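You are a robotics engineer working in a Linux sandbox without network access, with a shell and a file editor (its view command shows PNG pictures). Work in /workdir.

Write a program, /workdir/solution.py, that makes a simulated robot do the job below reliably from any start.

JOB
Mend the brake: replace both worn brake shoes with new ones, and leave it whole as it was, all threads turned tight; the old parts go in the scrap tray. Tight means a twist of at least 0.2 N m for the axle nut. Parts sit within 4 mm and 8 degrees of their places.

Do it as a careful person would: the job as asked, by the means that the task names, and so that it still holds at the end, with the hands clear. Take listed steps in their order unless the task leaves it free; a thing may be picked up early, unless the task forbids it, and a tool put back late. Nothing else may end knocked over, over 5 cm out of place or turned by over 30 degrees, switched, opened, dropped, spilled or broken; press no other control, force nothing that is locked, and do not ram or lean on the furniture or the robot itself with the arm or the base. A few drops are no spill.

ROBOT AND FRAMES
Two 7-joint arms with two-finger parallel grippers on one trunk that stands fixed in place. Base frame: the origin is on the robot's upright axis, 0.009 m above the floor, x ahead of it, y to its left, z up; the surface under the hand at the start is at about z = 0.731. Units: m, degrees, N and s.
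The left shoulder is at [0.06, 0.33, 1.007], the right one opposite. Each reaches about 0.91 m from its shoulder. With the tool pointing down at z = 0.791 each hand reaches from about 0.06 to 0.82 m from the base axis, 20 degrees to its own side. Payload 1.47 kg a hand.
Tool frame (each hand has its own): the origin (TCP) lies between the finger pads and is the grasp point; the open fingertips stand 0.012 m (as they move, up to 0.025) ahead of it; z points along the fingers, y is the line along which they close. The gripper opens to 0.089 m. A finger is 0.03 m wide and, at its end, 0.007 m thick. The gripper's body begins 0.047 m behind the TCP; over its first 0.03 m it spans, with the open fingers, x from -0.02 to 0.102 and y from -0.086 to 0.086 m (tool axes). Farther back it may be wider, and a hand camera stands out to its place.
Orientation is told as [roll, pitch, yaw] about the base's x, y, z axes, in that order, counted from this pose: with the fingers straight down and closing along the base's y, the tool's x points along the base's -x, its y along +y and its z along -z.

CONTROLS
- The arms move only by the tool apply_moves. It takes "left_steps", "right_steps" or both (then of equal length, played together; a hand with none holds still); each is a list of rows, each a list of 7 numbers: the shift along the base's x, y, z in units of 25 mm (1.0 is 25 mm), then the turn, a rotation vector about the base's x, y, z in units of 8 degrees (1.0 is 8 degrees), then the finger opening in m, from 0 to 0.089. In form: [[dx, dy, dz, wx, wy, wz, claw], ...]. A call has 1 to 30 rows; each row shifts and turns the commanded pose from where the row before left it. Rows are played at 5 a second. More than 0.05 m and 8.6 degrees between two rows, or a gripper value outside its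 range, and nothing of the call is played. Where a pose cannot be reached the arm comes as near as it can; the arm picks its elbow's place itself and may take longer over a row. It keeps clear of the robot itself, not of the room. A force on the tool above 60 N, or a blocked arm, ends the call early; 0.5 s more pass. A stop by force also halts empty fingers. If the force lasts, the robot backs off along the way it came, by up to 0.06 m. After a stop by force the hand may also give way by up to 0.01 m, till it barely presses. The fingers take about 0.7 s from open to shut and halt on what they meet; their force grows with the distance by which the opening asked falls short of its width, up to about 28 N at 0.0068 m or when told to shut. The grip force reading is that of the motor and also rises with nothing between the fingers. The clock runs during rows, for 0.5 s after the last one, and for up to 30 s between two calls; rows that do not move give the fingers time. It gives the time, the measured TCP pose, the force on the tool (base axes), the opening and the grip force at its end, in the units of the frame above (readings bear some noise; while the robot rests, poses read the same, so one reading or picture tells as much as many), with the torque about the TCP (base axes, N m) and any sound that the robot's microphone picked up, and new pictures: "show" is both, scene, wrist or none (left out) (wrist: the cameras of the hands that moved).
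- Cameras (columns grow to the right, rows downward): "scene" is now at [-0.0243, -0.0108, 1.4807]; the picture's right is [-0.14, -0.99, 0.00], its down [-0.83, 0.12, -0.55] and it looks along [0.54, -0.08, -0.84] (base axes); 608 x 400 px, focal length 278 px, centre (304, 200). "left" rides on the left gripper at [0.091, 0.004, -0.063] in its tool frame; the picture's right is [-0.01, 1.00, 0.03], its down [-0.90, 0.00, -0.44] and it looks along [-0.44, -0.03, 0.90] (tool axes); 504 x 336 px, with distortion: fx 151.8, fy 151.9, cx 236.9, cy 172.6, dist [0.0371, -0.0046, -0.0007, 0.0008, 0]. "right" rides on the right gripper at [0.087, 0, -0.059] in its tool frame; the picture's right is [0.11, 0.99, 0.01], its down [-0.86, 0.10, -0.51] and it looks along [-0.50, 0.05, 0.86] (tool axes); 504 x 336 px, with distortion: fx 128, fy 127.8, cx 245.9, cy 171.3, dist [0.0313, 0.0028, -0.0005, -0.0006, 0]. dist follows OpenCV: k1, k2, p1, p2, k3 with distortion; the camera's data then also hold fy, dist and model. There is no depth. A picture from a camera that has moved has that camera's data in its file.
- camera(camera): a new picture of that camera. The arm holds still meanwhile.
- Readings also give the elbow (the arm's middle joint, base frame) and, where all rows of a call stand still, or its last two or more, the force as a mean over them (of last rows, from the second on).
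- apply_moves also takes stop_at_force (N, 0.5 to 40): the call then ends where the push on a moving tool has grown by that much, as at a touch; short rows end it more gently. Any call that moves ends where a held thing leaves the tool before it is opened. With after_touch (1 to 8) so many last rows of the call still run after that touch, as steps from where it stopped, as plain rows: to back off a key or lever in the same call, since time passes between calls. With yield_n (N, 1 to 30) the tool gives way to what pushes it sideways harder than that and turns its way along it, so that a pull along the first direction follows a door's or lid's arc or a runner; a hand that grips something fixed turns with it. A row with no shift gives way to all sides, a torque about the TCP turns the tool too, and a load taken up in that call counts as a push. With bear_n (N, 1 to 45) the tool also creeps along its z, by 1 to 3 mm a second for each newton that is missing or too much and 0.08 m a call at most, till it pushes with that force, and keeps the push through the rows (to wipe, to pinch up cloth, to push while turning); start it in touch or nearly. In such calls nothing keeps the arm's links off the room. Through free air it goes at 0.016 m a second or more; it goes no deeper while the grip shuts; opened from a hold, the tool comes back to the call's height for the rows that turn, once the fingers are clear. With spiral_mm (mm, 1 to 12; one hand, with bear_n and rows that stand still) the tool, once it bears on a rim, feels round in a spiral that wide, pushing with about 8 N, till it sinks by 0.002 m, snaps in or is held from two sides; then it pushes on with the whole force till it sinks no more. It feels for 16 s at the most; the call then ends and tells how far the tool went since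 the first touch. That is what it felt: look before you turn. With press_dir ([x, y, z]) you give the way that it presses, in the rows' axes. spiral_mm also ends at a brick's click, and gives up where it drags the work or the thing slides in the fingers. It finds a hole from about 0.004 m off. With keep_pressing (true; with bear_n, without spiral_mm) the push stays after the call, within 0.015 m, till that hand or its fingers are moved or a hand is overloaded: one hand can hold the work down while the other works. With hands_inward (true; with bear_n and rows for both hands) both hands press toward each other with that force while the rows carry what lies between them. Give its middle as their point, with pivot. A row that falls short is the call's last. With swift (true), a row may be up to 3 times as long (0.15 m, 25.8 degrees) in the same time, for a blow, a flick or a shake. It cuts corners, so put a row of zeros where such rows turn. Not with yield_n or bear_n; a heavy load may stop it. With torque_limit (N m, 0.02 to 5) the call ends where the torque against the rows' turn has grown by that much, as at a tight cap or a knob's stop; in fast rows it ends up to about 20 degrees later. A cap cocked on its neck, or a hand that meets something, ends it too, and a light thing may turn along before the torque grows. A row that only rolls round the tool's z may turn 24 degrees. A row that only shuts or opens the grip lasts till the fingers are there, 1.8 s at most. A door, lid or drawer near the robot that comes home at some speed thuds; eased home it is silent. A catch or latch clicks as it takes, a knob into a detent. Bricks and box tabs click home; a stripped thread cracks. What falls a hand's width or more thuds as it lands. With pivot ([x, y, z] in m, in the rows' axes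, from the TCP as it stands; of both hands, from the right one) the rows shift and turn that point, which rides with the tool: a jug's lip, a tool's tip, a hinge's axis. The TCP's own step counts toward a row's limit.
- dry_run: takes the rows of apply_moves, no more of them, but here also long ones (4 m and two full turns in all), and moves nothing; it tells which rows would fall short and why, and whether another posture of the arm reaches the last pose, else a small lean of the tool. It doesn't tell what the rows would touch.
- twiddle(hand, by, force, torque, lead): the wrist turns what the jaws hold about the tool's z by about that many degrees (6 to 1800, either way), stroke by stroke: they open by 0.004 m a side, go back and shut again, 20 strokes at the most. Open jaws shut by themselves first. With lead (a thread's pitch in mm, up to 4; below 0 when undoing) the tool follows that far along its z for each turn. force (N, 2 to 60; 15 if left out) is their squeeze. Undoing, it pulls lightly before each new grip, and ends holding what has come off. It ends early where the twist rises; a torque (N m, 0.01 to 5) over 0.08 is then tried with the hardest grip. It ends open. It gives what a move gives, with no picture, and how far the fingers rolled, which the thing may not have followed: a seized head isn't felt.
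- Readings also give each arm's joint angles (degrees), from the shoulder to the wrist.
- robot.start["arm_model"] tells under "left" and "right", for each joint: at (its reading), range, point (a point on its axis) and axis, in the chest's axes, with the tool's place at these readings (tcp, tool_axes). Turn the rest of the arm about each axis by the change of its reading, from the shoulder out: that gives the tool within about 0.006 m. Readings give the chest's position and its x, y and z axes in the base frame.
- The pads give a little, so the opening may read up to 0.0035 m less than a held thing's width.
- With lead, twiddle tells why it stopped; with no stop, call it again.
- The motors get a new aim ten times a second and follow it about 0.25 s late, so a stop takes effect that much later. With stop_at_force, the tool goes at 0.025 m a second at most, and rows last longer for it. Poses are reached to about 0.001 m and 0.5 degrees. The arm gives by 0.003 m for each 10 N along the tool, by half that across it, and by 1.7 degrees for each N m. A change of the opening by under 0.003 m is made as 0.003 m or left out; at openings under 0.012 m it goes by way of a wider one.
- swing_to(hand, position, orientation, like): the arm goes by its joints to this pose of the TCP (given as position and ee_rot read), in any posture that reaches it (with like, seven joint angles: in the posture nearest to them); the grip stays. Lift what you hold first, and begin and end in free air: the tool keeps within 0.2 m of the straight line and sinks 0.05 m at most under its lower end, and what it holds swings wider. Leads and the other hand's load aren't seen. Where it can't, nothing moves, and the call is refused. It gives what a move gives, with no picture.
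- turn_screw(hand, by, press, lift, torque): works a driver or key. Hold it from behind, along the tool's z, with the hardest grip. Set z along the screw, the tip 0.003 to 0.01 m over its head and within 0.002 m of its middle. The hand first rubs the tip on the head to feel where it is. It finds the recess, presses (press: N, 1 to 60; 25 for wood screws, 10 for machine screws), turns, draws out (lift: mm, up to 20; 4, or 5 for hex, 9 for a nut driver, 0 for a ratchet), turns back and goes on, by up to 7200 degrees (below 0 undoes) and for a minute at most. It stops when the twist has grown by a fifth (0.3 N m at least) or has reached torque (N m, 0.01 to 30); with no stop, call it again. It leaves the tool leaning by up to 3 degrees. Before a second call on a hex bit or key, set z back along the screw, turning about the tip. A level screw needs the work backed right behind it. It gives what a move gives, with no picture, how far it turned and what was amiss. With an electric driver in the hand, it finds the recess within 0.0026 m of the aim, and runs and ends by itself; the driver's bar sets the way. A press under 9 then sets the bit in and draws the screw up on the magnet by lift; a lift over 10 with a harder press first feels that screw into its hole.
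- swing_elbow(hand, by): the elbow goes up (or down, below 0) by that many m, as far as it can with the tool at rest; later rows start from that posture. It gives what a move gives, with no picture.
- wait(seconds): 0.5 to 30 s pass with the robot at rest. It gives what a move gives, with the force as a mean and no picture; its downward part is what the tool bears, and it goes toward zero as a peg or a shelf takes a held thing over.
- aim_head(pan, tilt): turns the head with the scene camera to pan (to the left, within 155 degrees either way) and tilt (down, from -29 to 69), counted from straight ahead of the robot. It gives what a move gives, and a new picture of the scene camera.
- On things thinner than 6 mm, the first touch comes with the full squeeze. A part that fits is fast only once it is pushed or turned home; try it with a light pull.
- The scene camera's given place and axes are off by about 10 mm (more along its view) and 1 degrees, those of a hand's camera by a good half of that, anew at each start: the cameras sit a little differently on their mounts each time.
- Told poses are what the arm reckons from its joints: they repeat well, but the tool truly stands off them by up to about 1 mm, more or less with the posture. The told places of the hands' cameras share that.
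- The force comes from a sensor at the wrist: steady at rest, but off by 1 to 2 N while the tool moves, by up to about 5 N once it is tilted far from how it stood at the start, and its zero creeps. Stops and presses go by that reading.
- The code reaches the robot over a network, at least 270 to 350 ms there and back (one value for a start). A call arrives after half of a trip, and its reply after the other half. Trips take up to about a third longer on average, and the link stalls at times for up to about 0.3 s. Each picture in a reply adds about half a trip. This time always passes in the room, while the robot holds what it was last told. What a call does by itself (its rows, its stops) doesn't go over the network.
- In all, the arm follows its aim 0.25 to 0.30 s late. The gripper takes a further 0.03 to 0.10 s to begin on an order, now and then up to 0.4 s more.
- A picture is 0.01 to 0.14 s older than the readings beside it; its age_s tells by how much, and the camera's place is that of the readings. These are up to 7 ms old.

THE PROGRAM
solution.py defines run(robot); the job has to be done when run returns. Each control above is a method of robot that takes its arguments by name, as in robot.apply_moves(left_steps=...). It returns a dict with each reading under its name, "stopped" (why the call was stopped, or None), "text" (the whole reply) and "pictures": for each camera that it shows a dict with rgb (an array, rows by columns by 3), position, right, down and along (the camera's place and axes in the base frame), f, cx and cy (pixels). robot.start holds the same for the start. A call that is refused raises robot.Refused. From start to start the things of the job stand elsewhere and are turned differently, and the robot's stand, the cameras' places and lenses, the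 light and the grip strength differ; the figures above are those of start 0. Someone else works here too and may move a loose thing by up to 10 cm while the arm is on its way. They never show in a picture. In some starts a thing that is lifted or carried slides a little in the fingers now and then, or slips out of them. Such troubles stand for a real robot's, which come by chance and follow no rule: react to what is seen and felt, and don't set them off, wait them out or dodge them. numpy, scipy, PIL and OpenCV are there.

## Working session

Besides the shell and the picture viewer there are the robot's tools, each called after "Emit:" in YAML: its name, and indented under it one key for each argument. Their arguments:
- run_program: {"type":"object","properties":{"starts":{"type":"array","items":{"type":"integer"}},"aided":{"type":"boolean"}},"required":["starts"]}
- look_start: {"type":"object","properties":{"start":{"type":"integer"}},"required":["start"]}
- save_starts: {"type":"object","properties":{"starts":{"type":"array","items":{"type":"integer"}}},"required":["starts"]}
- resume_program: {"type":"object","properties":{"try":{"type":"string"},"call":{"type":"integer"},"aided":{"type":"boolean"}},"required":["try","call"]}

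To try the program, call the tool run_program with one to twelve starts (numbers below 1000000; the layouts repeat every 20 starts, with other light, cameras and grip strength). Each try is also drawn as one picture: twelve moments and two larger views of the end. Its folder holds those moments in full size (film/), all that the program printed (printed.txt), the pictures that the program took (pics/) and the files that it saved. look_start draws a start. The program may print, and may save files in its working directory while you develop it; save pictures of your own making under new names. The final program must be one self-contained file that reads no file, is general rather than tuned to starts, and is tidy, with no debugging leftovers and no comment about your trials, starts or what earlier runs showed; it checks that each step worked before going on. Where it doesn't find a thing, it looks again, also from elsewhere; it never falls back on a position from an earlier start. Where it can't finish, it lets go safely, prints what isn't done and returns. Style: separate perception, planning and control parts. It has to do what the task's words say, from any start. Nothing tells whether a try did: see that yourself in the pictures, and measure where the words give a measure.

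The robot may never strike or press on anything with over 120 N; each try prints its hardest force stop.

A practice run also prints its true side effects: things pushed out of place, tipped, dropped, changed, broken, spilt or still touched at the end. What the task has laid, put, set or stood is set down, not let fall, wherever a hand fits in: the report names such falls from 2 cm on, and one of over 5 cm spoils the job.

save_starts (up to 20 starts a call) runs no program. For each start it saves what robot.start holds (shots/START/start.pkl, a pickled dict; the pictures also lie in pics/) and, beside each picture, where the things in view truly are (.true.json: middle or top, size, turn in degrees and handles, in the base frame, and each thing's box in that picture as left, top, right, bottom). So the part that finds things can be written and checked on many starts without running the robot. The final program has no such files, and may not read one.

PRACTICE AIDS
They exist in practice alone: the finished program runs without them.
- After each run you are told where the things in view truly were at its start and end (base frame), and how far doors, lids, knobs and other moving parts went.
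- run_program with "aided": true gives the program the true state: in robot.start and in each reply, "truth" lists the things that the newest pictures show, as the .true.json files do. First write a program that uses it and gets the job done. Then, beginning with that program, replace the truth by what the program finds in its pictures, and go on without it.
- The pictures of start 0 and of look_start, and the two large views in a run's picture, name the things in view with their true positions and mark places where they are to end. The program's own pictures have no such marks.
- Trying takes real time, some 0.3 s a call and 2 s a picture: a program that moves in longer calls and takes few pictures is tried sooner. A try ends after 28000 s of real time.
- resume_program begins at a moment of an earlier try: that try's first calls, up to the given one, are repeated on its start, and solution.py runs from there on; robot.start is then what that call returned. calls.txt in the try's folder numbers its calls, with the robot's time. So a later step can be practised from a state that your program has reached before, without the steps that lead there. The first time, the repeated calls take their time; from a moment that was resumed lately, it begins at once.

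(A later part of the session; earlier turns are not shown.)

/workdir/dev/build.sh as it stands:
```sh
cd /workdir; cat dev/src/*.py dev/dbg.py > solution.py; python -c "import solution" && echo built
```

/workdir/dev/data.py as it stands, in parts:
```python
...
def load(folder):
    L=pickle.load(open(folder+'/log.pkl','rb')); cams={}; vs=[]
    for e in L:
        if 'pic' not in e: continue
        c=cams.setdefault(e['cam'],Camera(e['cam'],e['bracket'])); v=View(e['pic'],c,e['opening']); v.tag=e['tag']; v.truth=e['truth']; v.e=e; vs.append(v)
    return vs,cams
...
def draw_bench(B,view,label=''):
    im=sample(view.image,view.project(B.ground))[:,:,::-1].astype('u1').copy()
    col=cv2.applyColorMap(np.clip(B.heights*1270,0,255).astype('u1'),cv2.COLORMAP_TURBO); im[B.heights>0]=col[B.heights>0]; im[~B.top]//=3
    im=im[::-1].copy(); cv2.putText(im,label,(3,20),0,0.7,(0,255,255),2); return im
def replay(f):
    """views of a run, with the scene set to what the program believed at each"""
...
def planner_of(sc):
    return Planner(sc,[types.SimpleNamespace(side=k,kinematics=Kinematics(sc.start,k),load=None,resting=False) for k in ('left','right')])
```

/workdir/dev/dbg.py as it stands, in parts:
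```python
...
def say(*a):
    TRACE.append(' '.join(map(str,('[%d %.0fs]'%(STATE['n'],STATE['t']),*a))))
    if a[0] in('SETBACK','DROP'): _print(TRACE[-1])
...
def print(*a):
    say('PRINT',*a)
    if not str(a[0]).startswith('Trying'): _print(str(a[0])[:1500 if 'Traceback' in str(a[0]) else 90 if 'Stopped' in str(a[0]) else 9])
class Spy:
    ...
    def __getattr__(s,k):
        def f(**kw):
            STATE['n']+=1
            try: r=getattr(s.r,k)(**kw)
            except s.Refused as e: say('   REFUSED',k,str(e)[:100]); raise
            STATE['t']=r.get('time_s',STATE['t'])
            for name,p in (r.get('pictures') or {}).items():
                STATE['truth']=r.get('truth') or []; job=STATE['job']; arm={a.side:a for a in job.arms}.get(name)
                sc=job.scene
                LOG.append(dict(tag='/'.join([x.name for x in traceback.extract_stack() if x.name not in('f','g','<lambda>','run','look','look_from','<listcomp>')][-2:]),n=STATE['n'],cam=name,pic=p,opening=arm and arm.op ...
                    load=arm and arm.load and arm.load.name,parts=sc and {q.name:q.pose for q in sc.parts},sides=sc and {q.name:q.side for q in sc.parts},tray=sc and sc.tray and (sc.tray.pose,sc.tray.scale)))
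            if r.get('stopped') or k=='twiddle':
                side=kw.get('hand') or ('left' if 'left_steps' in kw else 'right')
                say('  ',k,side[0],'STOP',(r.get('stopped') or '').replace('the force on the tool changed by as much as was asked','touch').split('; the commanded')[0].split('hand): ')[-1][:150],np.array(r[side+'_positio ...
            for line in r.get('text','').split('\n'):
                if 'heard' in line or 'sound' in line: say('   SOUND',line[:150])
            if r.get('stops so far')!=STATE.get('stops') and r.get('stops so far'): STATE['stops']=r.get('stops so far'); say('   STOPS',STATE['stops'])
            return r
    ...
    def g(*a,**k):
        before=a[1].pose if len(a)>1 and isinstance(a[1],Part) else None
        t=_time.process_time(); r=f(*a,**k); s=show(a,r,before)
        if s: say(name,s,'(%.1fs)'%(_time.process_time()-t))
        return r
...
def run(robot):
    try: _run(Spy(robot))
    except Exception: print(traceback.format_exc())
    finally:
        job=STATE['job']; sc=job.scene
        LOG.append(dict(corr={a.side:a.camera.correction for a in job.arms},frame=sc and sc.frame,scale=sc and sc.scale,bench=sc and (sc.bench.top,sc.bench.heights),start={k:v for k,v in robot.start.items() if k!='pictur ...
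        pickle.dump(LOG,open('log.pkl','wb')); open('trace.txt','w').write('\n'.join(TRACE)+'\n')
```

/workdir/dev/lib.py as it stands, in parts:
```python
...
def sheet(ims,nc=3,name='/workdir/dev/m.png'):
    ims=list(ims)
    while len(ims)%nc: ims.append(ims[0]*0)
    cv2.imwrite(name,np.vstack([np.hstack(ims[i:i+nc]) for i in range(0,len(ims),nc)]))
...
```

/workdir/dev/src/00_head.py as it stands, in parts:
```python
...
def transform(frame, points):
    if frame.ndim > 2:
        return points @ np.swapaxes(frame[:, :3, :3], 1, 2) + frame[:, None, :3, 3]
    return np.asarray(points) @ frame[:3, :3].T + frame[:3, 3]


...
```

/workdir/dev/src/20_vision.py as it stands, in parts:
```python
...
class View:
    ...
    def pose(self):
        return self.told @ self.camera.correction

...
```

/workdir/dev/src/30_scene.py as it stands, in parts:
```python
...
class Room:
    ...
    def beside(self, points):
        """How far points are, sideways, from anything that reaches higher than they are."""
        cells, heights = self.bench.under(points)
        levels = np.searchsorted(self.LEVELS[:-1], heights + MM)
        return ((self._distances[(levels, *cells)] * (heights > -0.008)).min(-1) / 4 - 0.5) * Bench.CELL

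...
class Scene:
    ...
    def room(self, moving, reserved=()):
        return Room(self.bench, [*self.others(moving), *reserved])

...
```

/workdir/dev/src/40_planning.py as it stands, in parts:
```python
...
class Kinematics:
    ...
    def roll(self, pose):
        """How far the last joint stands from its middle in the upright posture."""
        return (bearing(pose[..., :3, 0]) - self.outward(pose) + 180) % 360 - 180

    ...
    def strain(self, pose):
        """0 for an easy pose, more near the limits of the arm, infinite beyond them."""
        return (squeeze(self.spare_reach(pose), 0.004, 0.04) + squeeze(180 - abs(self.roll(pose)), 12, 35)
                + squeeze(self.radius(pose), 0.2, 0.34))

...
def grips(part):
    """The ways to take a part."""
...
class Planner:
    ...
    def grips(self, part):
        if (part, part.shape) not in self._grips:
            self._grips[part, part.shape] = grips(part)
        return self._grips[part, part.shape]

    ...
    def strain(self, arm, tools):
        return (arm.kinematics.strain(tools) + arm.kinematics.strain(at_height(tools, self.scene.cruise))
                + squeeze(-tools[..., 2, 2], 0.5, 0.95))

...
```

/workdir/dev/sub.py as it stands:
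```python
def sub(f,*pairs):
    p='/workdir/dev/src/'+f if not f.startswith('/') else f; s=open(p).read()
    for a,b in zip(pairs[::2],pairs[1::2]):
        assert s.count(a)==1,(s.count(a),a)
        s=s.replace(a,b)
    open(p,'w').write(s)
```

Emit:
run_program:
  starts: [13,15,16,17,18,19,0,3,5,7,8,10]
  aided: true

```text
start 13: the program ran to its end; ended at 1346 s after 471 calls; force stops 1, the hardest at 83 N; side effects: none; picture: runs/026_start13/film.png
truly, at the start (base frame, m): new brake shoe middle [0.438, -0.237, 0.754], turned 64.0 degrees; new brake shoe middle [0.605, -0.101, 0.754], turned -75.0 degrees; ribbed alloy drum middle [0.538, -0.002, 0.805], turned -82.0 degrees; axle washer middle [0.538, -0.002, 0.836], turned -82.0 degrees; axle nut middle [0.538, -0.002, 0.845], turned -98.0 degrees; scrap top [0.517, 0.199, 0.746], turned -73.0 degrees; scrap tray middle [0.517, 0.199, 0.756], turned -73.0 degrees; cylinder barrel middle [0.529, -0.363, 0.785], turned -112.0 degrees
truly, at the end (base frame, m): ribbed alloy drum middle [0.538, -0.002, 0.805], turned -82.0 degrees; axle washer middle [0.538, -0.002, 0.836], turned -82.0 degrees; axle nut middle [0.538, -0.002, 0.843], turned -1.0 degrees; worn brake shoe middle [0.502, 0.248, 0.758], turned -63.0 degrees; worn brake shoe middle [0.53, 0.162, 0.758], turned -72.0 degrees; scrap top [0.517, 0.199, 0.746], turned -73.0 degrees; head washer middle [0.472, -0.513, 0.774], turned -82.0 degrees; head washer middle [0.478, -0.561, 0.774], turned -82.0 degrees; head washer middle [0.485, -0.608, 0.774], turned -82.0 degrees; dowel pin middle [0.521, -0.506, 0.767], turned -82.0 degrees; dowel pin middle [0.528, -0.554, 0.767], turned -82.0 degrees; cylinder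 barrel middle [0.529, -0.363, 0.785], turned -112.0 degrees; spark plug middle [0.534, -0.602, 0.785], turned -82.0 degrees
[77 350s] SETBACK the right arm did not get where it was sent
The brake

start 15: the program ran to its end; ended at 1082 s after 374 calls; force stops 0; side effects: none; picture: runs/026_start15/film.png
truly, at the start (base frame, m): new brake shoe middle [0.643, -0.228, 0.757], turned -69.0 degrees; new brake shoe middle [0.593, -0.114, 0.757], turned -72.0 degrees; ribbed alloy drum middle [0.581, 0.011, 0.811], turned -79.0 degrees; axle washer middle [0.581, 0.011, 0.845], turned -79.0 degrees; axle nut middle [0.581, 0.011, 0.855], turned -137.0 degrees; scrap top [0.537, 0.211, 0.749], turned -80.0 degrees; scrap tray middle [0.537, 0.211, 0.758], turned -80.0 degrees; cylinder barrel middle [0.554, -0.34, 0.786], turned -38.0 degrees
truly, at the end (base frame, m): ribbed alloy drum middle [0.581, 0.011, 0.811], turned -79.0 degrees; axle washer middle [0.58, 0.01, 0.845], turned -49.0 degrees; axle nut middle [0.581, 0.011, 0.852], turned 137.0 degrees; worn brake shoe middle [0.525, 0.256, 0.761], turned -82.0 degrees; worn brake shoe middle [0.543, 0.155, 0.761], turned 102.0 degrees; scrap top [0.537, 0.211, 0.749], turned -80.0 degrees; head washer middle [0.548, -0.55, 0.777], turned -79.0 degrees; head washer middle [0.557, -0.598, 0.777], turned -79.0 degrees; cylinder barrel middle [0.554, -0.34, 0.786], turned -38.0 degrees
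The brake

start 16: the program ran to its end; ended at 1155 s after 392 calls; force stops 0; side effects: none; picture: runs/026_start16/film.png
truly, at the start (base frame, m): new brake shoe middle [0.589, -0.192, 0.759], turned 100.0 degrees; new brake shoe middle [0.631, -0.068, 0.759], turned -67.0 degrees; ribbed alloy drum middle [0.559, 0.043, 0.81], turned -75.0 degrees; axle washer middle [0.559, 0.043, 0.842], turned -75.0 degrees; axle nut middle [0.559, 0.043, 0.851], turned -53.0 degrees; scrap top [0.511, 0.245, 0.752], turned -72.0 degrees; scrap tray middle [0.511, 0.245, 0.763], turned -72.0 degrees
truly, at the end (base frame, m): ribbed alloy drum middle [0.56, 0.043, 0.81], turned -76.0 degrees; axle washer middle [0.56, 0.043, 0.842], turned -105.0 degrees; axle nut middle [0.559, 0.043, 0.849], turned 1.0 degrees; worn brake shoe middle [0.542, 0.202, 0.763], turned 107.0 degrees; worn brake shoe middle [0.505, 0.283, 0.763], turned 85.0 degrees; scrap top [0.511, 0.245, 0.752], turned -72.0 degrees; head washer middle [0.553, -0.472, 0.779], turned -75.0 degrees; head washer middle [0.565, -0.518, 0.779], turned -75.0 degrees; head washer middle [0.577, -0.565, 0.779], turned -75.0 degrees; cylinder barrel middle [0.552, -0.332, 0.789], turned -93.0 degrees
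[156 484s] SETBACK the worn left shoe slipped out of the fingers
The brake

start 17: the program ran to its end; ended at 1148 s after 370 calls; force stops 0; side effects: none; picture: runs/026_start17/film.png
truly, at the start (base frame, m): new brake shoe middle [0.435, -0.191, 0.75], turned -20.0 degrees; new brake shoe middle [0.532, -0.079, 0.75], turned -105.0 degrees; ribbed alloy drum middle [0.51, 0.09, 0.801], turned -81.0 degrees; axle washer middle [0.51, 0.09, 0.832], turned -81.0 degrees; axle nut middle [0.51, 0.09, 0.842], turned 62.0 degrees; scrap top [0.492, 0.29, 0.742], turned -73.0 degrees; scrap tray middle [0.492, 0.29, 0.752], turned -73.0 degrees; cylinder barrel middle [0.5, -0.308, 0.777], turned -80.0 degrees
truly, at the end (base frame, m): ribbed alloy drum middle [0.51, 0.09, 0.801], turned -80.0 degrees; axle washer middle [0.509, 0.09, 0.832], turned 70.0 degrees; axle nut middle [0.51, 0.09, 0.84], turned 60.0 degrees; worn brake shoe middle [0.48, 0.328, 0.754], turned -68.0 degrees; worn brake shoe middle [0.505, 0.251, 0.754], turned -66.0 degrees; scrap top [0.492, 0.29, 0.742], turned -73.0 degrees; head washer middle [0.461, -0.469, 0.77], turned -81.0 degrees; head washer middle [0.454, -0.422, 0.77], turned -81.0 degrees; head washer middle [0.469, -0.517, 0.77], turned -81.0 degrees; spark plug middle [0.518, -0.509, 0.781], turned -81.0 degrees; dowel pin middle [0.511, -0.462, 0.763], turned -81.0 degrees; dowel pin middle [0.503, -0.414, 0.763], turned -81.0 degrees; cylinder barrel middle [0.5, -0.308, 0.777], turned -80.0 degrees; reed valve middle [0.533, -0.604, 0.761], turned -81.0 degrees; scrap tray middle [0.492, 0.29, 0.752], turned -73.0 degrees
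The brake

start 18: the program ran to its end; ended at 1315 s after 427 calls; force stops 0; side effects: none; picture: runs/026_start18/film.png
truly, at the start (base frame, m): new brake shoe middle [0.683, -0.215, 0.743], turned 95.0 degrees; new brake shoe middle [0.623, -0.106, 0.743], turned -80.0 degrees; ribbed alloy drum middle [0.667, 0.01, 0.798], turned -81.0 degrees; axle washer middle [0.667, 0.01, 0.832], turned -81.0 degrees; axle nut middle [0.667, 0.01, 0.842], turned 108.0 degrees; scrap top [0.638, 0.222, 0.736], turned -84.0 degrees; scrap tray middle [0.638, 0.222, 0.746], turned -84.0 degrees
truly, at the end (base frame, m): ribbed alloy drum middle [0.668, 0.009, 0.798], turned -81.0 degrees; axle washer middle [0.667, 0.01, 0.832], turned -51.0 degrees; axle nut middle [0.667, 0.01, 0.839], turned -67.0 degrees; worn brake shoe middle [0.632, 0.272, 0.747], turned -82.0 degrees; worn brake shoe middle [0.643, 0.172, 0.747], turned 99.0 degrees; scrap top [0.638, 0.222, 0.736], turned -84.0 degrees
[77 368s] SETBACK the axle nut slipped out of the fingers
[337 925s] SETBACK the drum slipped out of the fingers
The brake

start 19: the program ran to its end; ended at 1217 s after 389 calls; force stops 0; side effects: none; picture: runs/026_start19/film.png
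truly, at the start (base frame, m): new brake shoe middle [0.605, -0.21, 0.756], turned 179.0 degrees; new brake shoe middle [0.439, -0.125, 0.756], turned -74.0 degrees; ribbed alloy drum middle [0.531, 0.028, 0.807], turned -86.0 degrees; axle washer middle [0.531, 0.028, 0.839], turned -86.0 degrees; axle nut middle [0.531, 0.028, 0.848], turned -96.0 degrees; scrap top [0.485, 0.238, 0.749], turned -69.0 degrees; scrap tray middle [0.485, 0.238, 0.759], turned -69.0 degrees; cylinder barrel middle [0.494, -0.367, 0.784], turned -69.0 degrees
truly, at the end (base frame, m): ribbed alloy drum middle [0.531, 0.028, 0.807], turned -86.0 degrees; axle washer middle [0.532, 0.028, 0.839], turned 34.0 degrees; axle nut middle [0.531, 0.028, 0.847], turned 171.0 degrees; worn brake shoe middle [0.473, 0.275, 0.76], turned 112.0 degrees; worn brake shoe middle [0.5, 0.196, 0.76], turned 110.0 degrees; scrap top [0.485, 0.238, 0.749], turned -69.0 degrees; head washer middle [0.431, -0.477, 0.776], turned -86.0 degrees; head washer middle [0.435, -0.525, 0.776], turned -86.0 degrees; head washer middle [0.438, -0.573, 0.776], turned -86.0 degrees; dowel pin middle [0.481, -0.474, 0.769], turned -86.0 degrees; dowel pin middle [0.485, -0.522, 0.769], turned -86.0 degrees; spark plug middle [0.488, -0.569, 0.787], turned -86.0 degrees; cylinder barrel middle [0.494, -0.367, 0.784], turned -69.0 degrees; reed valve middle [0.495, -0.665, 0.767], turned -86.0 degrees
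The brake

start 0: the program ran to its end; ended at 1234 s after 396 calls; force stops 0; side effects: none; picture: runs/026_start0/film.png
truly, at the start (base frame, m): new brake shoe middle [0.349, -0.26, 0.743], turned -124.0 degrees; new brake shoe middle [0.379, -0.156, 0.743], turned -112.0 degrees; ribbed alloy drum middle [0.483, 0.0, 0.797], turned -92.0 degrees; axle washer middle [0.483, 0.0, 0.83], turned -92.0 degrees; axle nut middle [0.483, 0.0, 0.84], turned 61.0 degrees; scrap top [0.485, 0.204, 0.735], turned -104.0 degrees; scrap tray middle [0.485, 0.204, 0.744], turned -104.0 degrees; cylinder barrel middle [0.336, -0.381, 0.77], turned -101.0 degrees; cylinder head middle [0.513, -0.348, 0.753], turned -82.0 degrees
truly, at the end (base frame, m): ribbed alloy drum middle [0.484, 0.001, 0.797], turned -94.0 degrees; axle washer middle [0.484, 0.001, 0.83], turned -62.0 degrees; axle nut middle [0.483, 0.0, 0.838], turned -41.0 degrees; worn brake shoe middle [0.475, 0.154, 0.746], turned 70.0 degrees; worn brake shoe middle [0.496, 0.242, 0.746], turned 70.0 degrees; scrap top [0.486, 0.204, 0.735], turned -104.0 degrees; head washer middle [0.333, -0.493, 0.762], turned -92.0 degrees; head washer middle [0.332, -0.541, 0.762], turned -92.0 degrees; cylinder barrel middle [0.336, -0.381, 0.77], turned -101.0 degrees; head washer middle [0.33, -0.589, 0.762], turned -92.0 degrees; spark plug middle [0.38, -0.59, 0.773], turned -92.0 degrees; reed valve middle [0.378, -0.686, 0.753], turned -92.0 degrees; cylinder head middle [0.513, -0.348, 0.753], turned -82.0 degrees
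The brake

start 3: the program ran to its end; ended at 1165 s after 383 calls; force stops 0; side effects: none; picture: runs/026_start3/film.png
truly, at the start (base frame, m): new brake shoe middle [0.406, -0.155, 0.759], turned -119.0 degrees; new brake shoe middle [0.471, -0.047, 0.759], turned -71.0 degrees; ribbed alloy drum middle [0.546, 0.099, 0.812], turned -89.0 degrees; axle washer middle [0.546, 0.099, 0.845], turned -89.0 degrees; axle nut middle [0.546, 0.099, 0.854], turned 44.0 degrees; scrap top [0.52, 0.311, 0.751], turned -100.0 degrees; cylinder barrel middle [0.446, -0.278, 0.788], turned -64.0 degrees; scrap tray middle [0.52, 0.311, 0.761], turned -100.0 degrees; cylinder head middle [0.613, -0.223, 0.769], turned -74.0 degrees; head washer middle [0.414, -0.4, 0.779], turned -89.0 degrees; head washer middle [0.415, -0.448, 0.779], turned -89.0 degrees
truly, at the end (base frame, m): ribbed alloy drum middle [0.546, 0.099, 0.812], turned -89.0 degrees; axle washer middle [0.546, 0.098, 0.845], turned -150.0 degrees; axle nut middle [0.546, 0.099, 0.852], turned -91.0 degrees; worn brake shoe middle [0.528, 0.354, 0.763], turned -107.0 degrees; worn brake shoe middle [0.511, 0.256, 0.763], turned 77.0 degrees; scrap top [0.52, 0.311, 0.751], turned -100.0 degrees; head washer middle [0.415, -0.496, 0.779], turned -89.0 degrees; head washer middle [0.415, -0.448, 0.779], turned -89.0 degrees; head washer middle [0.414, -0.4, 0.779], turned -89.0 degrees; spark plug middle [0.465, -0.495, 0.79], turned -89.0 degrees; dowel pin middle [0.465, -0.447, 0.771], turned -89.0 degrees; dowel pin middle [0.464, -0.399, 0.771], turned -89.0 degrees; reed valve middle [0.466, -0.591, 0.769], turned -89.0 degrees; cylinder barrel middle [0.446, -0.278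, 0.788], turned -64.0 degrees; scrap tray middle [0.52, 0.311, 0.761], turned -100.0 degrees
The brake

start 5: the program ran to its end; ended at 1174 s after 367 calls; force stops 0; side effects: none; picture: runs/026_start5/film.png
truly, at the start (base frame, m): new brake shoe middle [0.481, -0.27, 0.745], turned 139.0 degrees; new brake shoe middle [0.462, -0.156, 0.745], turned -95.0 degrees; ribbed alloy drum middle [0.48, -0.046, 0.796], turned -99.0 degrees; axle washer middle [0.48, -0.046, 0.827], turned -99.0 degrees; axle nut middle [0.48, -0.046, 0.836], turned -124.0 degrees; scrap top [0.498, 0.154, 0.737], turned -107.0 degrees; cylinder barrel middle [0.358, -0.43, 0.772], turned -64.0 degrees; scrap tray middle [0.498, 0.154, 0.747], turned -107.0 degrees; cylinder head middle [0.502, -0.444, 0.756], turned -85.0 degrees; dowel pin middle [0.321, -0.524, 0.758], turned -99.0 degrees; head washer middle [0.271, -0.517, 0.765], turned -99.0 degrees
truly, at the end (base frame, m): ribbed alloy drum middle [0.48, -0.046, 0.796], turned -99.0 degrees; axle washer middle [0.48, -0.046, 0.827], turned -38.0 degrees; axle nut middle [0.48, -0.046, 0.835], turned -148.0 degrees; worn brake shoe middle [0.509, 0.201, 0.749], turned -115.0 degrees; worn brake shoe middle [0.486, 0.105, 0.749], turned -112.0 degrees; scrap top [0.498, 0.154, 0.737], turned -107.0 degrees; head washer middle [0.271, -0.517, 0.765], turned -99.0 degrees; cylinder barrel middle [0.358, -0.43, 0.772], turned -64.0 degrees; head washer middle [0.264, -0.564, 0.765], turned -99.0 degrees; spark plug middle [0.306, -0.619, 0.776], turned -99.0 degrees; head washer middle [0.257, -0.612, 0.765], turned -99.0 degrees; cylinder head middle [0.502, -0.444, 0.756], turned -85.0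 degrees; reed valve middle [0.292, -0.714, 0.756], turned -99.0 degrees
The brake

start 7: the program ran to its end; ended at 1376 s after 465 calls; force stops 0; side effects: none; picture: runs/026_start7/film.png
truly, at the start (base frame, m): new brake shoe middle [0.592, -0.2, 0.743], turned -106.0 degrees; new brake shoe middle [0.467, -0.095, 0.743], turned -89.0 degrees; ribbed alloy drum middle [0.564, 0.056, 0.796], turned -103.0 degrees; axle washer middle [0.564, 0.056, 0.829], turned -103.0 degrees; axle nut middle [0.564, 0.056, 0.84], turned 119.0 degrees; scrap top [0.586, 0.255, 0.735], turned -91.0 degrees; cylinder barrel middle [0.372, -0.247, 0.769], turned -56.0 degrees; scrap tray middle [0.586, 0.255, 0.746], turned -91.0 degrees; head washer middle [0.323, -0.4, 0.763], turned -103.0 degrees; dowel pin middle [0.372, -0.41, 0.755], turned -103.0 degrees
truly, at the end (base frame, m): ribbed alloy drum middle [0.564, 0.057, 0.796], turned -103.0 degrees; axle washer middle [0.564, 0.057, 0.829], turned -109.0 degrees; axle nut middle [0.564, 0.056, 0.837], turned -165.0 degrees; worn brake shoe middle [0.585, 0.19, 0.747], turned -89.0 degrees; worn brake shoe middle [0.586, 0.288, 0.747], turned -89.0 degrees; scrap top [0.586, 0.251, 0.735], turned -91.0 degrees; head washer middle [0.302, -0.493, 0.763], turned -103.0 degrees; spark plug middle [0.351, -0.504, 0.774], turned -103.0 degrees; head washer middle [0.312, -0.446, 0.763], turned -103.0 degrees; head washer middle [0.323, -0.4, 0.763], turned -103.0 degrees; reed valve middle [0.33, -0.598, 0.753], turned -103.0 degrees; cylinder barrel middle [0.372, -0.247, 0.769], turned -56.0 degrees; cylinder head middle [0.536, -0.383, 0.753], turned -97.0 degrees
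[159 474s] SETBACK the worn left shoe slipped out of the fingers
[248 710s] SETBACK the new right shoe is not where it was
The brake

start 8: the program ran to its end; ended at 1171 s after 389 calls; force stops 0; side effects: none; picture: runs/026_start8/film.png
truly, at the start (base frame, m): new brake shoe middle [0.641, -0.199, 0.756], turned -83.0 degrees; new brake shoe middle [0.659, -0.059, 0.756], turned -93.0 degrees; ribbed alloy drum middle [0.655, 0.073, 0.81], turned -75.0 degrees; axle washer middle [0.655, 0.073, 0.844], turned -75.0 degrees; axle nut middle [0.655, 0.073, 0.855], turned -110.0 degrees; scrap top [0.612, 0.273, 0.748], turned -63.0 degrees
truly, at the end (base frame, m): ribbed alloy drum middle [0.655, 0.074, 0.81], turned -75.0 degrees; axle washer middle [0.655, 0.073, 0.844], turned -45.0 degrees; axle nut middle [0.655, 0.073, 0.852], turned -129.0 degrees; worn brake shoe middle [0.595, 0.309, 0.76], turned 124.0 degrees; worn brake shoe middle [0.631, 0.236, 0.76], turned 120.0 degrees; scrap top [0.613, 0.273, 0.748], turned -63.0 degrees
The brake

start 10: the program ran to its end; ended at 944 s after 360 calls; force stops 0; side effects: none; picture: runs/026_start10/film.png
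truly, at the start (base frame, m): new brake shoe middle [0.676, -0.208, 0.742], turned 10.0 degrees; new brake shoe middle [0.585, -0.107, 0.742], turned -64.0 degrees; ribbed alloy drum middle [0.609, 0.016, 0.796], turned -75.0 degrees; axle washer middle [0.609, 0.016, 0.829], turned -75.0 degrees; axle nut middle [0.609, 0.016, 0.84], turned -84.0 degrees; scrap top [0.568, 0.218, 0.735], turned -73.0 degrees; scrap tray middle [0.568, 0.218, 0.745], turned -73.0 degrees; cylinder barrel middle [0.581, -0.359, 0.77], turned -108.0 degrees
truly, at the end (base frame, m): ribbed alloy drum middle [0.609, 0.016, 0.796], turned -75.0 degrees; axle washer middle [0.712, -0.03, 0.733], turned -75.0 degrees; axle nut middle [0.478, -0.069, 0.736], turned 95.0 degrees; worn brake shoe middle [0.581, 0.169, 0.747], turned -76.0 degrees; worn brake shoe middle [0.553, 0.265, 0.747], turned 104.0 degrees; scrap top [0.568, 0.218, 0.735], turned -73.0 degrees
[333 886s] SETBACK the washer is not where it was
Stopped: no hand has the reach and the room to move the washer. Not done: fit the washer;
```

```bash
cd /workdir/runs && sed -n '/^\[7[0-9] /,/^\[13[0-9] /p' 026_start13/trace.txt | cut -c1-220; grep -n "" 026_start13/calls.txt | sed -n '72,82p' | cut -c1-400; echo; tail -8 026_start10/trace.txt | cut -c1-220
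```

```text
[76 347s]    REFUSED swing_to it found no way there; nothing moved
[77 350s] SETBACK the right arm did not get where it was sent
[77 350s] PRINT Trying again: the right arm did not get where it was sent.
[77 350s] parking == drum right cost 0.7  [ 610.1 -234.5  800.9] (0.3s)
[77 350s] parking == axle nut right cost 0.1  [ 493.5 -119.2  770.2] (0.6s)
[78 352s]    apply_moves r STOP the force on the tool passed its limit at 83 N (the readings are from after the stop) [526.1   1.  876.8] [-2.2, -1.2, 4.3] 0.0181 
[78 352s]    STOPS 1, the hardest at 83 N
[80 354s]    REFUSED swing_to it found no way there; nothing moved
[82 358s] follow axle nut None ag [0.47, 0.48] moved [0.6 1.9 1.1] [-0.7 -0.2 -0.1] err [ 0.2  1.6 -1.3] yaw 41/161.0 tilt 1/4 (0.5s)
[87 369s]    SOUND heard: thud
[89 372s] confirm axle nut False ag [0.05] moved [0. 0. 0.] [0. 0. 0.] err [116.5 -39.2  -0.3] yaw 42/141.0 tilt 0/0 (0.1s)
[101 395s] locate axle nut True ag [0.52, 0.52] moved [-115.6   38.1    0. ] [ -0.    0.  160.9] err [ 0.9 -1.1 -0.3] yaw -157/141.0 tilt 0/0 (6.9s)
[111 420s] locate axle nut True ag [0.45, 0.45] moved [-0.4 -0.1 -0. ] [ -0.    0.  178.5] err [ 0.5 -1.3 -0.3] yaw 21/141.0 tilt 0/0 (5.8s)
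[111 420s] parking == drum right cost 0.7  [ 610.1 -234.5  800.9] (0.3s)
[111 420s] parking == axle nut right cost 0.1  [421.   42.5 770.2] (0.6s)
[114 430s] missing  [('new ri', 0.53)] (0.1s)
[114 430s] confirm axle nut True ag [0.44] moved [-0.3  0.1 -0. ] [-0.  -0.  -0.2] err [ 0.3 -1.2 -0.3] yaw 21/141.0 tilt 0/0 (0.0s)
[116 436s] confirm axle nut True ag [0.58] moved [ 0.6 -0.5  0. ] [-0.  -0.  -0.2] err [ 0.9 -1.6 -0.3] yaw 21/141.0 tilt 0/0 (0.1s)
[123 450s] follow axle nut None ag [0.44, 0.45] moved [ 0.1 -0.1 -0.1] [0.1 0.6 0. ] err [ 2.3 -1.7 -0. ] yaw 21/141.0 tilt 0/0 (0.4s)
[126 456s]    apply_moves r STOP touch [421.1  42.4 770.1] [0.0, 0.1, 0.4] 0.0175 
[127 458s]    apply_moves r STOP touch [421.   42.3 770.1] [0.2, -0.2, 0.4] 0.0175 
[130 461s] confirm axle nut True ag [0.6] moved [-0.5 -0.  -0. ] [-0.  -0.   0.7] err [ 0.5 -1.5 -0.3] yaw 22/142.0 tilt 0/0 (0.1s)
72:72 343.6 s apply_moves
73:73 344.7 s apply_moves
74:74 345.8 s apply_moves
75:75 346.9 s apply_moves
76:76 349.6 s apply_moves
77:77 352.5 s apply_moves
78:78 354.0 s apply_moves
79:79 357.5 s apply_moves
80:80 357.8 s camera
81:81 360.4 s apply_moves
82:82 362.1 s apply_moves

[331 879s] missing  [('axle n', 0.54)] (0.1s)
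[331 879s] confirm washer True ag [0.54] moved [-0.2  0.2 -0. ] [0. 0. 0.] err [-0.1  1.   0.3] yaw -75/-76.0 tilt 0/0 (0.0s)
[333 886s] confirm washer False ag [0.09] moved [0. 0. 0.] [0. 0. 0.] err [-24.1 -57.    0.3] yaw -75/-75.0 tilt 0/0 (0.1s)
[333 886s] SETBACK the washer is not where it was
[333 886s] PRINT Trying again: the washer is not where it was.
[347 906s] locate washer True ag [0.58, 0.58] moved [24.  58.2  0. ] [-0.  -0.  -8.5] err [-0.1  1.2  0.3] yaw -84/-75.0 tilt 0/0 (6.4s)
[357 931s] locate washer True ag [0.62, 0.62] moved [-0.1  0.1 -0. ] [  0.    0.  131.7] err [-0.2  1.4  0.3] yaw 48/-75.0 tilt 0/0 (6.1s)
[357 931s] PRINT Stopped: no hand has the reach and the room to move the washer. Not done: fit the washer; fit and tighten the nut; see that both worn shoes lie in the tray.
```

```bash
cd /workdir/runs && grep "GONE\|locate\|False\|SOUND\|STOPS\|REFUSED\|SETBACK" 026_start*/trace.txt | sed 's/026_start//; s/.trace.txt//' | cut -c1-220
```

```text
10:[333 886s] confirm washer False ag [0.09] moved [0. 0. 0.] [0. 0. 0.] err [-24.1 -57.    0.3] yaw -75/-75.0 tilt 0/0 (0.1s)
10:[333 886s] SETBACK the washer is not where it was
10:[347 906s] locate washer True ag [0.58, 0.58] moved [24.  58.2  0. ] [-0.  -0.  -8.5] err [-0.1  1.2  0.3] yaw -84/-75.0 tilt 0/0 (6.4s)
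10:[357 931s] locate washer True ag [0.62, 0.62] moved [-0.1  0.1 -0. ] [  0.    0.  131.7] err [-0.2  1.4  0.3] yaw 48/-75.0 tilt 0/0 (6.1s)
13:[76 347s]    REFUSED swing_to it found no way there; nothing moved
13:[77 350s] SETBACK the right arm did not get where it was sent
13:[78 352s]    STOPS 1, the hardest at 83 N
13:[80 354s]    REFUSED swing_to it found no way there; nothing moved
13:[87 369s]    SOUND heard: thud
13:[89 372s] confirm axle nut False ag [0.05] moved [0. 0. 0.] [0. 0. 0.] err [116.5 -39.2  -0.3] yaw 42/141.0 tilt 0/0 (0.1s)
13:[101 395s] locate axle nut True ag [0.52, 0.52] moved [-115.6   38.1    0. ] [ -0.    0.  160.9] err [ 0.9 -1.1 -0.3] yaw -157/141.0 tilt 0/0 (6.9s)
13:[111 420s] locate axle nut True ag [0.45, 0.45] moved [-0.4 -0.1 -0. ] [ -0.    0.  178.5] err [ 0.5 -1.3 -0.3] yaw 21/141.0 tilt 0/0 (5.8s)
16:[156 484s] SETBACK the worn left shoe slipped out of the fingers
16:[170 508s] locate worn left shoe True ag [0.37, 0.38] moved [ -7.7  -3.9 -42.2] [-0.1 -0.  18.6] err [-6.9 -3.3  0.8] yaw -58/105.0 tilt 0/180 (32.9s)
18:[77 368s] SETBACK the axle nut slipped out of the fingers
18:[95 398s] locate axle nut True ag [0.41, 0.42] moved [  0.3   7.6 -25.7] [ -0.1   0.1 -56.5] err [ 1.3 -0.4  0.5] yaw -124/-64.0 tilt 0/0 (6.8s)
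18:[337 925s] SETBACK the drum slipped out of the fingers
18:[351 950s] locate drum True ag [0.57, 0.57] moved [  0.1   1.  -35. ] [ 0.   0.1 -0.1] err [ 0.2  0.4 -0.2] yaw -81/-81.0 tilt 0/0 (17.0s)
5:[198 621s]    REFUSED swing_to it found no way there; nothing moved
7:[159 474s] SETBACK the worn left shoe slipped out of the fingers
7:[173 498s] locate worn left shoe True ag [0.52, 0.52] moved [ -2.7  30.5 -19.4] [  11.9  125.6 -126.2] err [ 0.  -0.7  0.3] yaw -0/175.0 tilt 90/90 (33.6s)
7:[203 585s] locate worn left shoe True ag [0.49, 0.49] moved [ 28.1 -42.7 -54.9] [ -23.1   59.2 -165.5] err [ 0.6  0.9 -0.2] yaw -57/-58.0 tilt 0/0 (31.0s)
7:[248 710s] confirm new right shoe False ag [0.04] moved [0. 0. 0.] [0. 0. 0.] err [-75.4 -37.8  -0.1] yaw -106/-108.0 tilt 0/0 (0.1s)
7:[248 710s] SETBACK the new right shoe is not where it was
7:[262 733s] locate new right shoe True ag [0.64, 0.64] moved [76.7 36.   0.1] [ 0.1 -0.  -1.9] err [ 1.3 -1.8 -0. ] yaw -108/-108.0 tilt 0/0 (31.7s)
7:[272 782s] locate new right shoe True ag [0.64, 0.64] moved [-0.   0.2  0. ] [-0. -0.  0.] err [ 1.3 -1.5 -0. ] yaw -108/-108.0 tilt 0/0 (30.6s)
7:[328 935s] missing GONE ['washer'] [('axle n', 0.5), ('washer', 0.14), ('drum', 0.52)] (0.2s)
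7:[340 954s] locate washer True ag [0.6, 0.61] moved [-1.   1.2  0. ] [-0.  -0.  66.3] err [-0.4  0.5 -0.3] yaw -36/-103.0 tilt 0/0 (6.0s)
7:[344 971s] missing GONE ['washer'] [('axle n', 0.46), ('washer', 0.14), ('drum', 0.51)] (0.3s)
```

```bash
cd /workdir/dev && python - <<'E'
from sub import sub
sub('/workdir/dev/dbg.py',"""            STATE['t']=r.get('time_s',STATE['t'])
""","""            STATE['t']=r.get('time_s',STATE['t'])
            side=kw.get('hand') or ('left' if 'left_steps' in kw else 'right' if 'right_steps' in kw else None)
            if side:
                arm={a.side:a for a in STATE['job'].arms}[side]
                CALLS.append('%d %s %s %s rows %s aim %s pos %s rot %s J %s F %s w %s | %s'%(STATE['n'],'/'.join([x.name for x in traceback.extract_stack() if x.name not in('f','g','<lambda>','run','<listcomp>')][-3:]),k,side[0],len(kw.get(side+'_steps',[])),np.array(kw.get('position',arm.aim[:3,3]))*1000,np.array(r[side+'_position'])*1000,r[side+'_ee_rot'],np.rint(r[side+'_joint angles']).astype(int),r[side+'_force'],r[side+'_gripper_width'],
                    ' '.join(l for l in r.get('text','').split('\\n') if not l.startswith(('left_','right_','chest','head pan','time_s','truth')))[:260]))
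                if STATE['n']==STOP_AT: raise RuntimeError('stop')
""","""STATE['n']+=1
            try: r=getattr(s.r,k)(**kw)
            except s.Refused as e: say('   REFUSED',k,str(e)[:100]); raise
""","""try: r=getattr(s.r,k)(**kw)
            except s.Refused as e: say('   REFUSED',k,str(e)[:100],{a:np.round(b,3).tolist() for a,b in kw.items() if a!='hand'}); raise
            STATE['n']+=1
""","LOG=[];","LOG=[]; CALLS=[]; STOP_AT=0;","open('trace.txt','w')","open('moves.txt','w').write('\\n'.join(CALLS)+'\\n'); open('trace.txt','w')")
E
bash build.sh; echo "STOP_AT=77" >> ../solution.py
```

```text
built
```

Emit:
run_program:
  starts: [13]
  aided: true

```text
start 13: the program ran to its end; ended at 344 s after 77 calls; force stops 0; side effects: bk nut is still touched; picture: runs/027_start13/film.png
truly, at the start (base frame, m): new brake shoe middle [0.438, -0.237, 0.754], turned 64.0 degrees; new brake shoe middle [0.605, -0.101, 0.754], turned -75.0 degrees; ribbed alloy drum middle [0.538, -0.002, 0.805], turned -82.0 degrees; axle washer middle [0.538, -0.002, 0.836], turned -82.0 degrees; axle nut middle [0.538, -0.002, 0.845], turned -98.0 degrees; scrap top [0.517, 0.199, 0.746], turned -73.0 degrees; scrap tray middle [0.517, 0.199, 0.756], turned -73.0 degrees; cylinder barrel middle [0.529, -0.363, 0.785], turned -112.0 degrees
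truly, at the end (base frame, m): new brake shoe middle [0.438, -0.237, 0.754], turned 64.0 degrees; new brake shoe middle [0.605, -0.101, 0.754], turned -75.0 degrees; ribbed alloy drum middle [0.538, -0.002, 0.805], turned -82.0 degrees; axle washer middle [0.538, -0.002, 0.836], turned -82.0 degrees; axle nut middle [0.504, -0.027, 0.9], turned -153.0 degrees; scrap top [0.517, 0.199, 0.746], turned -73.0 degrees; scrap tray middle [0.517, 0.199, 0.756], turned -73.0 degrees; brake leaflet middle [0.82, 0.049, 0.865], turned -86.0 degrees; cylinder barrel middle [0.529, -0.363, 0.785], turned -112.0 degrees; head washer middle [0.472, -0.513, 0.774], turned -82.0 degrees; head washer middle [0.478, -0.561, 0.774], turned -82.0 degrees; head washer middle [0.485, -0.608, 0.774], turned -82.0 degrees; dowel pin middle [0.521, -0.506, 0.767], turned -82.0 degrees; dowel pin middle [0.528, -0.554, 0.767], turned -82.0 degrees; spark plug middle [0.534, -0.602, 0.785], turned -82.0 degrees; cylinder head middle [0.714, -0.359, 0.765], turned -117.0 degrees
Traceback (most recent call last):
  File "solution.py", line 1970, in run
    try: _run(Spy(robot))
         ~~~~^^^^^^^^^^^^
  File "solution.py", line 1893, in run
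    steps[0][1]()
    ~~~~~~~~~~~^^
  File "solution.py", line 1570, in <lambda>
    ("take off the nut", lambda: self.park(self.scene.nut)),
                                 ~~~~~~~~~^^^^^^^^^^^^^^^^
  File "solution.py", line 1838, in park
    self.carry(part, self.planner.parking)
    ~~~~~~~~~~^^^^^^^^^^^^^^^^^^^^^^^^^^^^
  File "solution.py", line 1813, in carry
    (self.insert if self.scene.on_brake(move.goal) else self.set_down)(part, move)
    ~~~~~~~~~~~~~~~~~~~~~~~~~~~~~~~~~~~~~~~~~~~~~~~~~~~~~~~~~~~~~~~~~~^^^^^^^^^^^^
  File "solution.py", line 1734, in set_down
    self.bring(arm, move.goal)
    ~~~~~~~~~~^^^^^^^^^^^^^^^^
  File "solution.py", line 1726, in bring
    arm.travel(way[-1], self.cruise + 0.03)
    ~~~~~~~~~~^^^^^^^^^^^^^^^^^^^^^^^^^^^^^
  File "solution.py", line 1515, in travel
    self.rise(clear)
    ~~~~~~~~~^^^^^^^
  File "solution.py", line 1511, in rise
    self.move(at_height(self.aim, z))
    ~~~~~~~~~^^^^^^^^^^^^^^^^^^^^^^^^
  File "solution.py", line 1480, in move
    self._play(rows[done:done + self.ROWS], **({"stop_at_force": touch} if touch else {}))
    ~~~~~~~~~~^^^^^^^^^^^^^^^^^^^^^^^^^^^^^^^^^^^^^^^^^^^^^^^^^^^^^^^^^^^^^^^^^^^^^^^^^^^^
  File "solution.py", line 1462, in _play
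    self._read(self.robot.apply_moves(**{f"{self.side}_steps": rows}, **options))
```

```bash
cd /workdir/runs && tail -18 027_start13/moves.txt | cut -c1-460; tail -25 027_start13/trace.txt | grep -v "^ " | cut -c1-300
```

```text
58 retire/travel/swing swing_to r rows 0 aim [ 458.7 -290.5 1004.9] pos [ 459.5 -289.9 1005. ] rot [-0.1, 0.2, -94.2] J [  7 -14  -1 126   0  69 -80] F [0.3, -0.2, 0.0] w 0.0181 | 
59 retire/travel/swing swing_to r rows 0 aim [ 300.  -489.9 1096.9] pos [ 299.8 -489.3 1097.3] rot [0.0, 0.0, -150.0] J [-34 -36   0 128   0  89 -64] F [0.2, -0.1, 0.0] w 0.0181 | 
60 send/travel/swing swing_to l rows 0 aim [ 495.3  325.9 1004.9] pos [ 494.8  326.7 1004.9] rot [-0.1, 0.0, 100.9] J [  1  -8   0 119   0  69 -79] F [0.5, 0.6, 0.4] w 0.0181 | 
61 send/travel/swing swing_to l rows 0 aim [538.1  -2.4 912.9] pos [538.7  -0.5 912.8] rot [0.0, 0.2, 51.8] J [ 34  24   0  94   0  62 -94] F [0.2, 0.8, 0.3] w 0.0181 | 
62 look_from/grip/_play apply_moves l rows 2 aim [538.1  -2.4 912.9] pos [538.6  -2.5 912.9] rot [0.0, 0.2, 51.8] J [ 34  24   0  94   0  62 -93] F [-0.2, 0.5, -0.1] w 0.0381 | left joints allow a turn about the tool's z of: [90.0, -300.0]
64 feel/move/_play apply_moves l rows 4 aim [538.1  -2.5 895.7] pos [538.   -2.6 895.5] rot [0.0, 0.2, 51.8] J [ 34  25   0  95   0  59 -93] F [0.3, 0.8, 0.1] w 0.0381 | left joints allow a turn about the tool's z of: [90.0, -300.0]
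66 pick_up/move/_play apply_moves l rows 1 aim [538.   -2.7 894.9] pos [537.9  -2.7 894.6] rot [0.0, 0.2, 52.3] J [ 34  25   0  96   0  59 -93] F [0.2, 0.5, 0.2] w 0.0381 | left joints allow a turn about the tool's z of: [90.0, -300.0]
67 feel/move/_play apply_moves l rows 10 aim [538.   -2.7 866.9] pos [538.1  -2.5 867.1] rot [0.0, 0.2, 52.3] J [ 34  27   1  97   0  56 -93] F [0.3, 0.6, 0.4] w 0.0381 | left joints allow a turn about the tool's z of: [90.0, -300.0]
68 pick_up/unscrew/twiddle twiddle l rows 0 aim [538.   -2.7 866.9] pos [538.3  -2.  870.3] rot [0.0, 0.1, -127.9] J [ 45  27 -12  97   6  56  83] F [0.0, 0.3, 0.2] w 0.0281 | fingers rolled: -720.0 strokes: 5
69 centre_on_axle/move/_play apply_moves l rows 1 aim [538.   -2.1 870.3] pos [538.3  -2.  870.3] rot [0.0, 0.1, -127.9] J [ 45  27 -12  97   6  56  83] F [0.1, 0.3, 0.2] w 0.0281 | left joints allow a turn about the tool's z of: [290.0, -120.0]
70 pick_up/unscrew/twiddle twiddle l rows 0 aim [538.   -2.1 870.3] pos [538.   -2.5 873.1] rot [-0.7, 0.1, -127.7] J [ 45  28 -12  96   6  58  83] F [0.2, 0.7, -0.2] w 0.0281 | fingers rolled: -720.0 strokes: 6
71 centre_on_axle/move/_play apply_moves l rows 1 aim [538.   -2.1 873.1] pos [537.6  -2.3 872.9] rot [-0.1, 0.0, -127.7] J [ 45  27 -12  97   6  57  83] F [0.4, 0.8, -0.1] w 0.0281 | left joints allow a turn about the tool's z of: [290.0, -120.0]
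72 pick_up/unscrew/twiddle twiddle l rows 0 aim [538.   -2.1 873.1] pos [538.1  -1.8 881.6] rot [-0.2, 0.0, -27.9] J [ 61  30 -32  96  18  59 175] F [0.4, 0.9, -0.1] w 0.0175 | fingers rolled: -640.0 strokes: 5 stopped: it has come off its thread and is still held
73 take/grip/_play apply_moves l rows 2 aim [538.1  -1.8 881.6] pos [538.   -1.8 881.4] rot [-0.2, 0.0, -27.9] J [ 61  30 -32  96  18  59 175] F [0.4, 0.8, -0.2] w 0.0175 | left joints allow a turn about the tool's z of: [360.0, 0.0]
74 feel/move/_play apply_moves l rows 3 aim [538.1  -1.8 895.6] pos [537.5  -2.5 895.6] rot [-0.2, 0.0, -28.0] J [ 61  29 -32  95  17  61 176] F [-0.1, 0.9, -0.2] w 0.0175 | left joints allow a turn about the tool's z of: [360.0, 0.0]
75 bring/move/_play apply_moves l rows 30 aim [435.8 -66.4 795.5] pos [506.1 -26.4 893.9] rot [-0.1, 0.0, -2.7] J [  92   88 -108   93   87  108  175] F [0.4, 1.0, -0.1] w 0.0175 | left hand out of reach, approached as far as the arm can: row 12 (row 12: joint 7 at its end (1 is at the shoulder); short by 0.004 m and 2.0 degrees) left joints allow a turn about the tool's z of: [350.0, 0.0]
76 bring/move/_play apply_moves l rows 4 aim [435.8 -66.4 795.5] pos [506.1 -26.1 894. ] rot [-0.1, 0.0, -2.7] J [  92   88 -108   93   87  108  175] F [0.3, 1.0, 0.1] w 0.0175 | left hand out of reach, approached as far as the arm can: row 1 (row 1: joint 7 at its end (1 is at the shoulder); short by 0.004 m and 2.0 degrees) left joints allow a turn about the tool's z of: [350.0, 0.0]
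77 rise/move/_play apply_moves l rows 5 aim [435.8 -66.4 942.9] pos [504.8 -26.3 922. ] rot [-0.1, 0.1, -2.7] J [  88   92 -116   91   92  116  175] F [0.1, 0.5, -0.2] w 0.0175 | left hand out of reach, approached as far as the arm can: row 2 (row 2: joint 7 at its end (1 is at the shoulder); short by 0.03 m and 0.0 degrees) left joints allow a turn about the tool's z of: [350.0, 0.0]
RuntimeError: stop
```

```bash
cd /workdir/dev && cat > v8.py <<'E'
from data import *
f='/workdir/runs/026_start10'
for S,v in replay(f): pass
P=planner_of(S); p=S.washer; room=S.room(p)
print(transform(inv(S.frame),p.middle))
for a in P.arms:
    print(a.side,[(round(float(a.kinematics.roll(p.pose@g.tool))),round(float(P.strain(a,p.pose[None]@g.tool)[0]),1),round(1000*float(room.beside(transform(p.pose[None],g.hand))[0]))) for g in P.grips(p)[:12]])
vs,_=load(f); S.bench.heights=room.heights; im=draw_bench(S.bench,vs[0]); sheet([cv2.resize(im,(504,336)),v.image[:,:,::-1].astype('u1')],2)
E
python v8.py
```

```text
[0.07 0.09 0.  ]
left [(-55, inf, -1), (-25, inf, -1), (5, inf, -1), (35, inf, -1), (65, inf, -1), (95, inf, -1), (125, inf, -1), (155, inf, -1), (-175, inf, -1), (-145, inf, -1), (-115, inf, -1), (-85, inf, -1)]
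right [(-109, inf, -1), (-79, inf, -1), (-49, inf, -1), (-19, inf, -1), (11, inf, -1), (41, inf, -1), (71, inf, -1), (101, inf, -1), (131, inf, -1), (161, inf, -1), (-169, inf, -1), (-139, inf, -1)]
```

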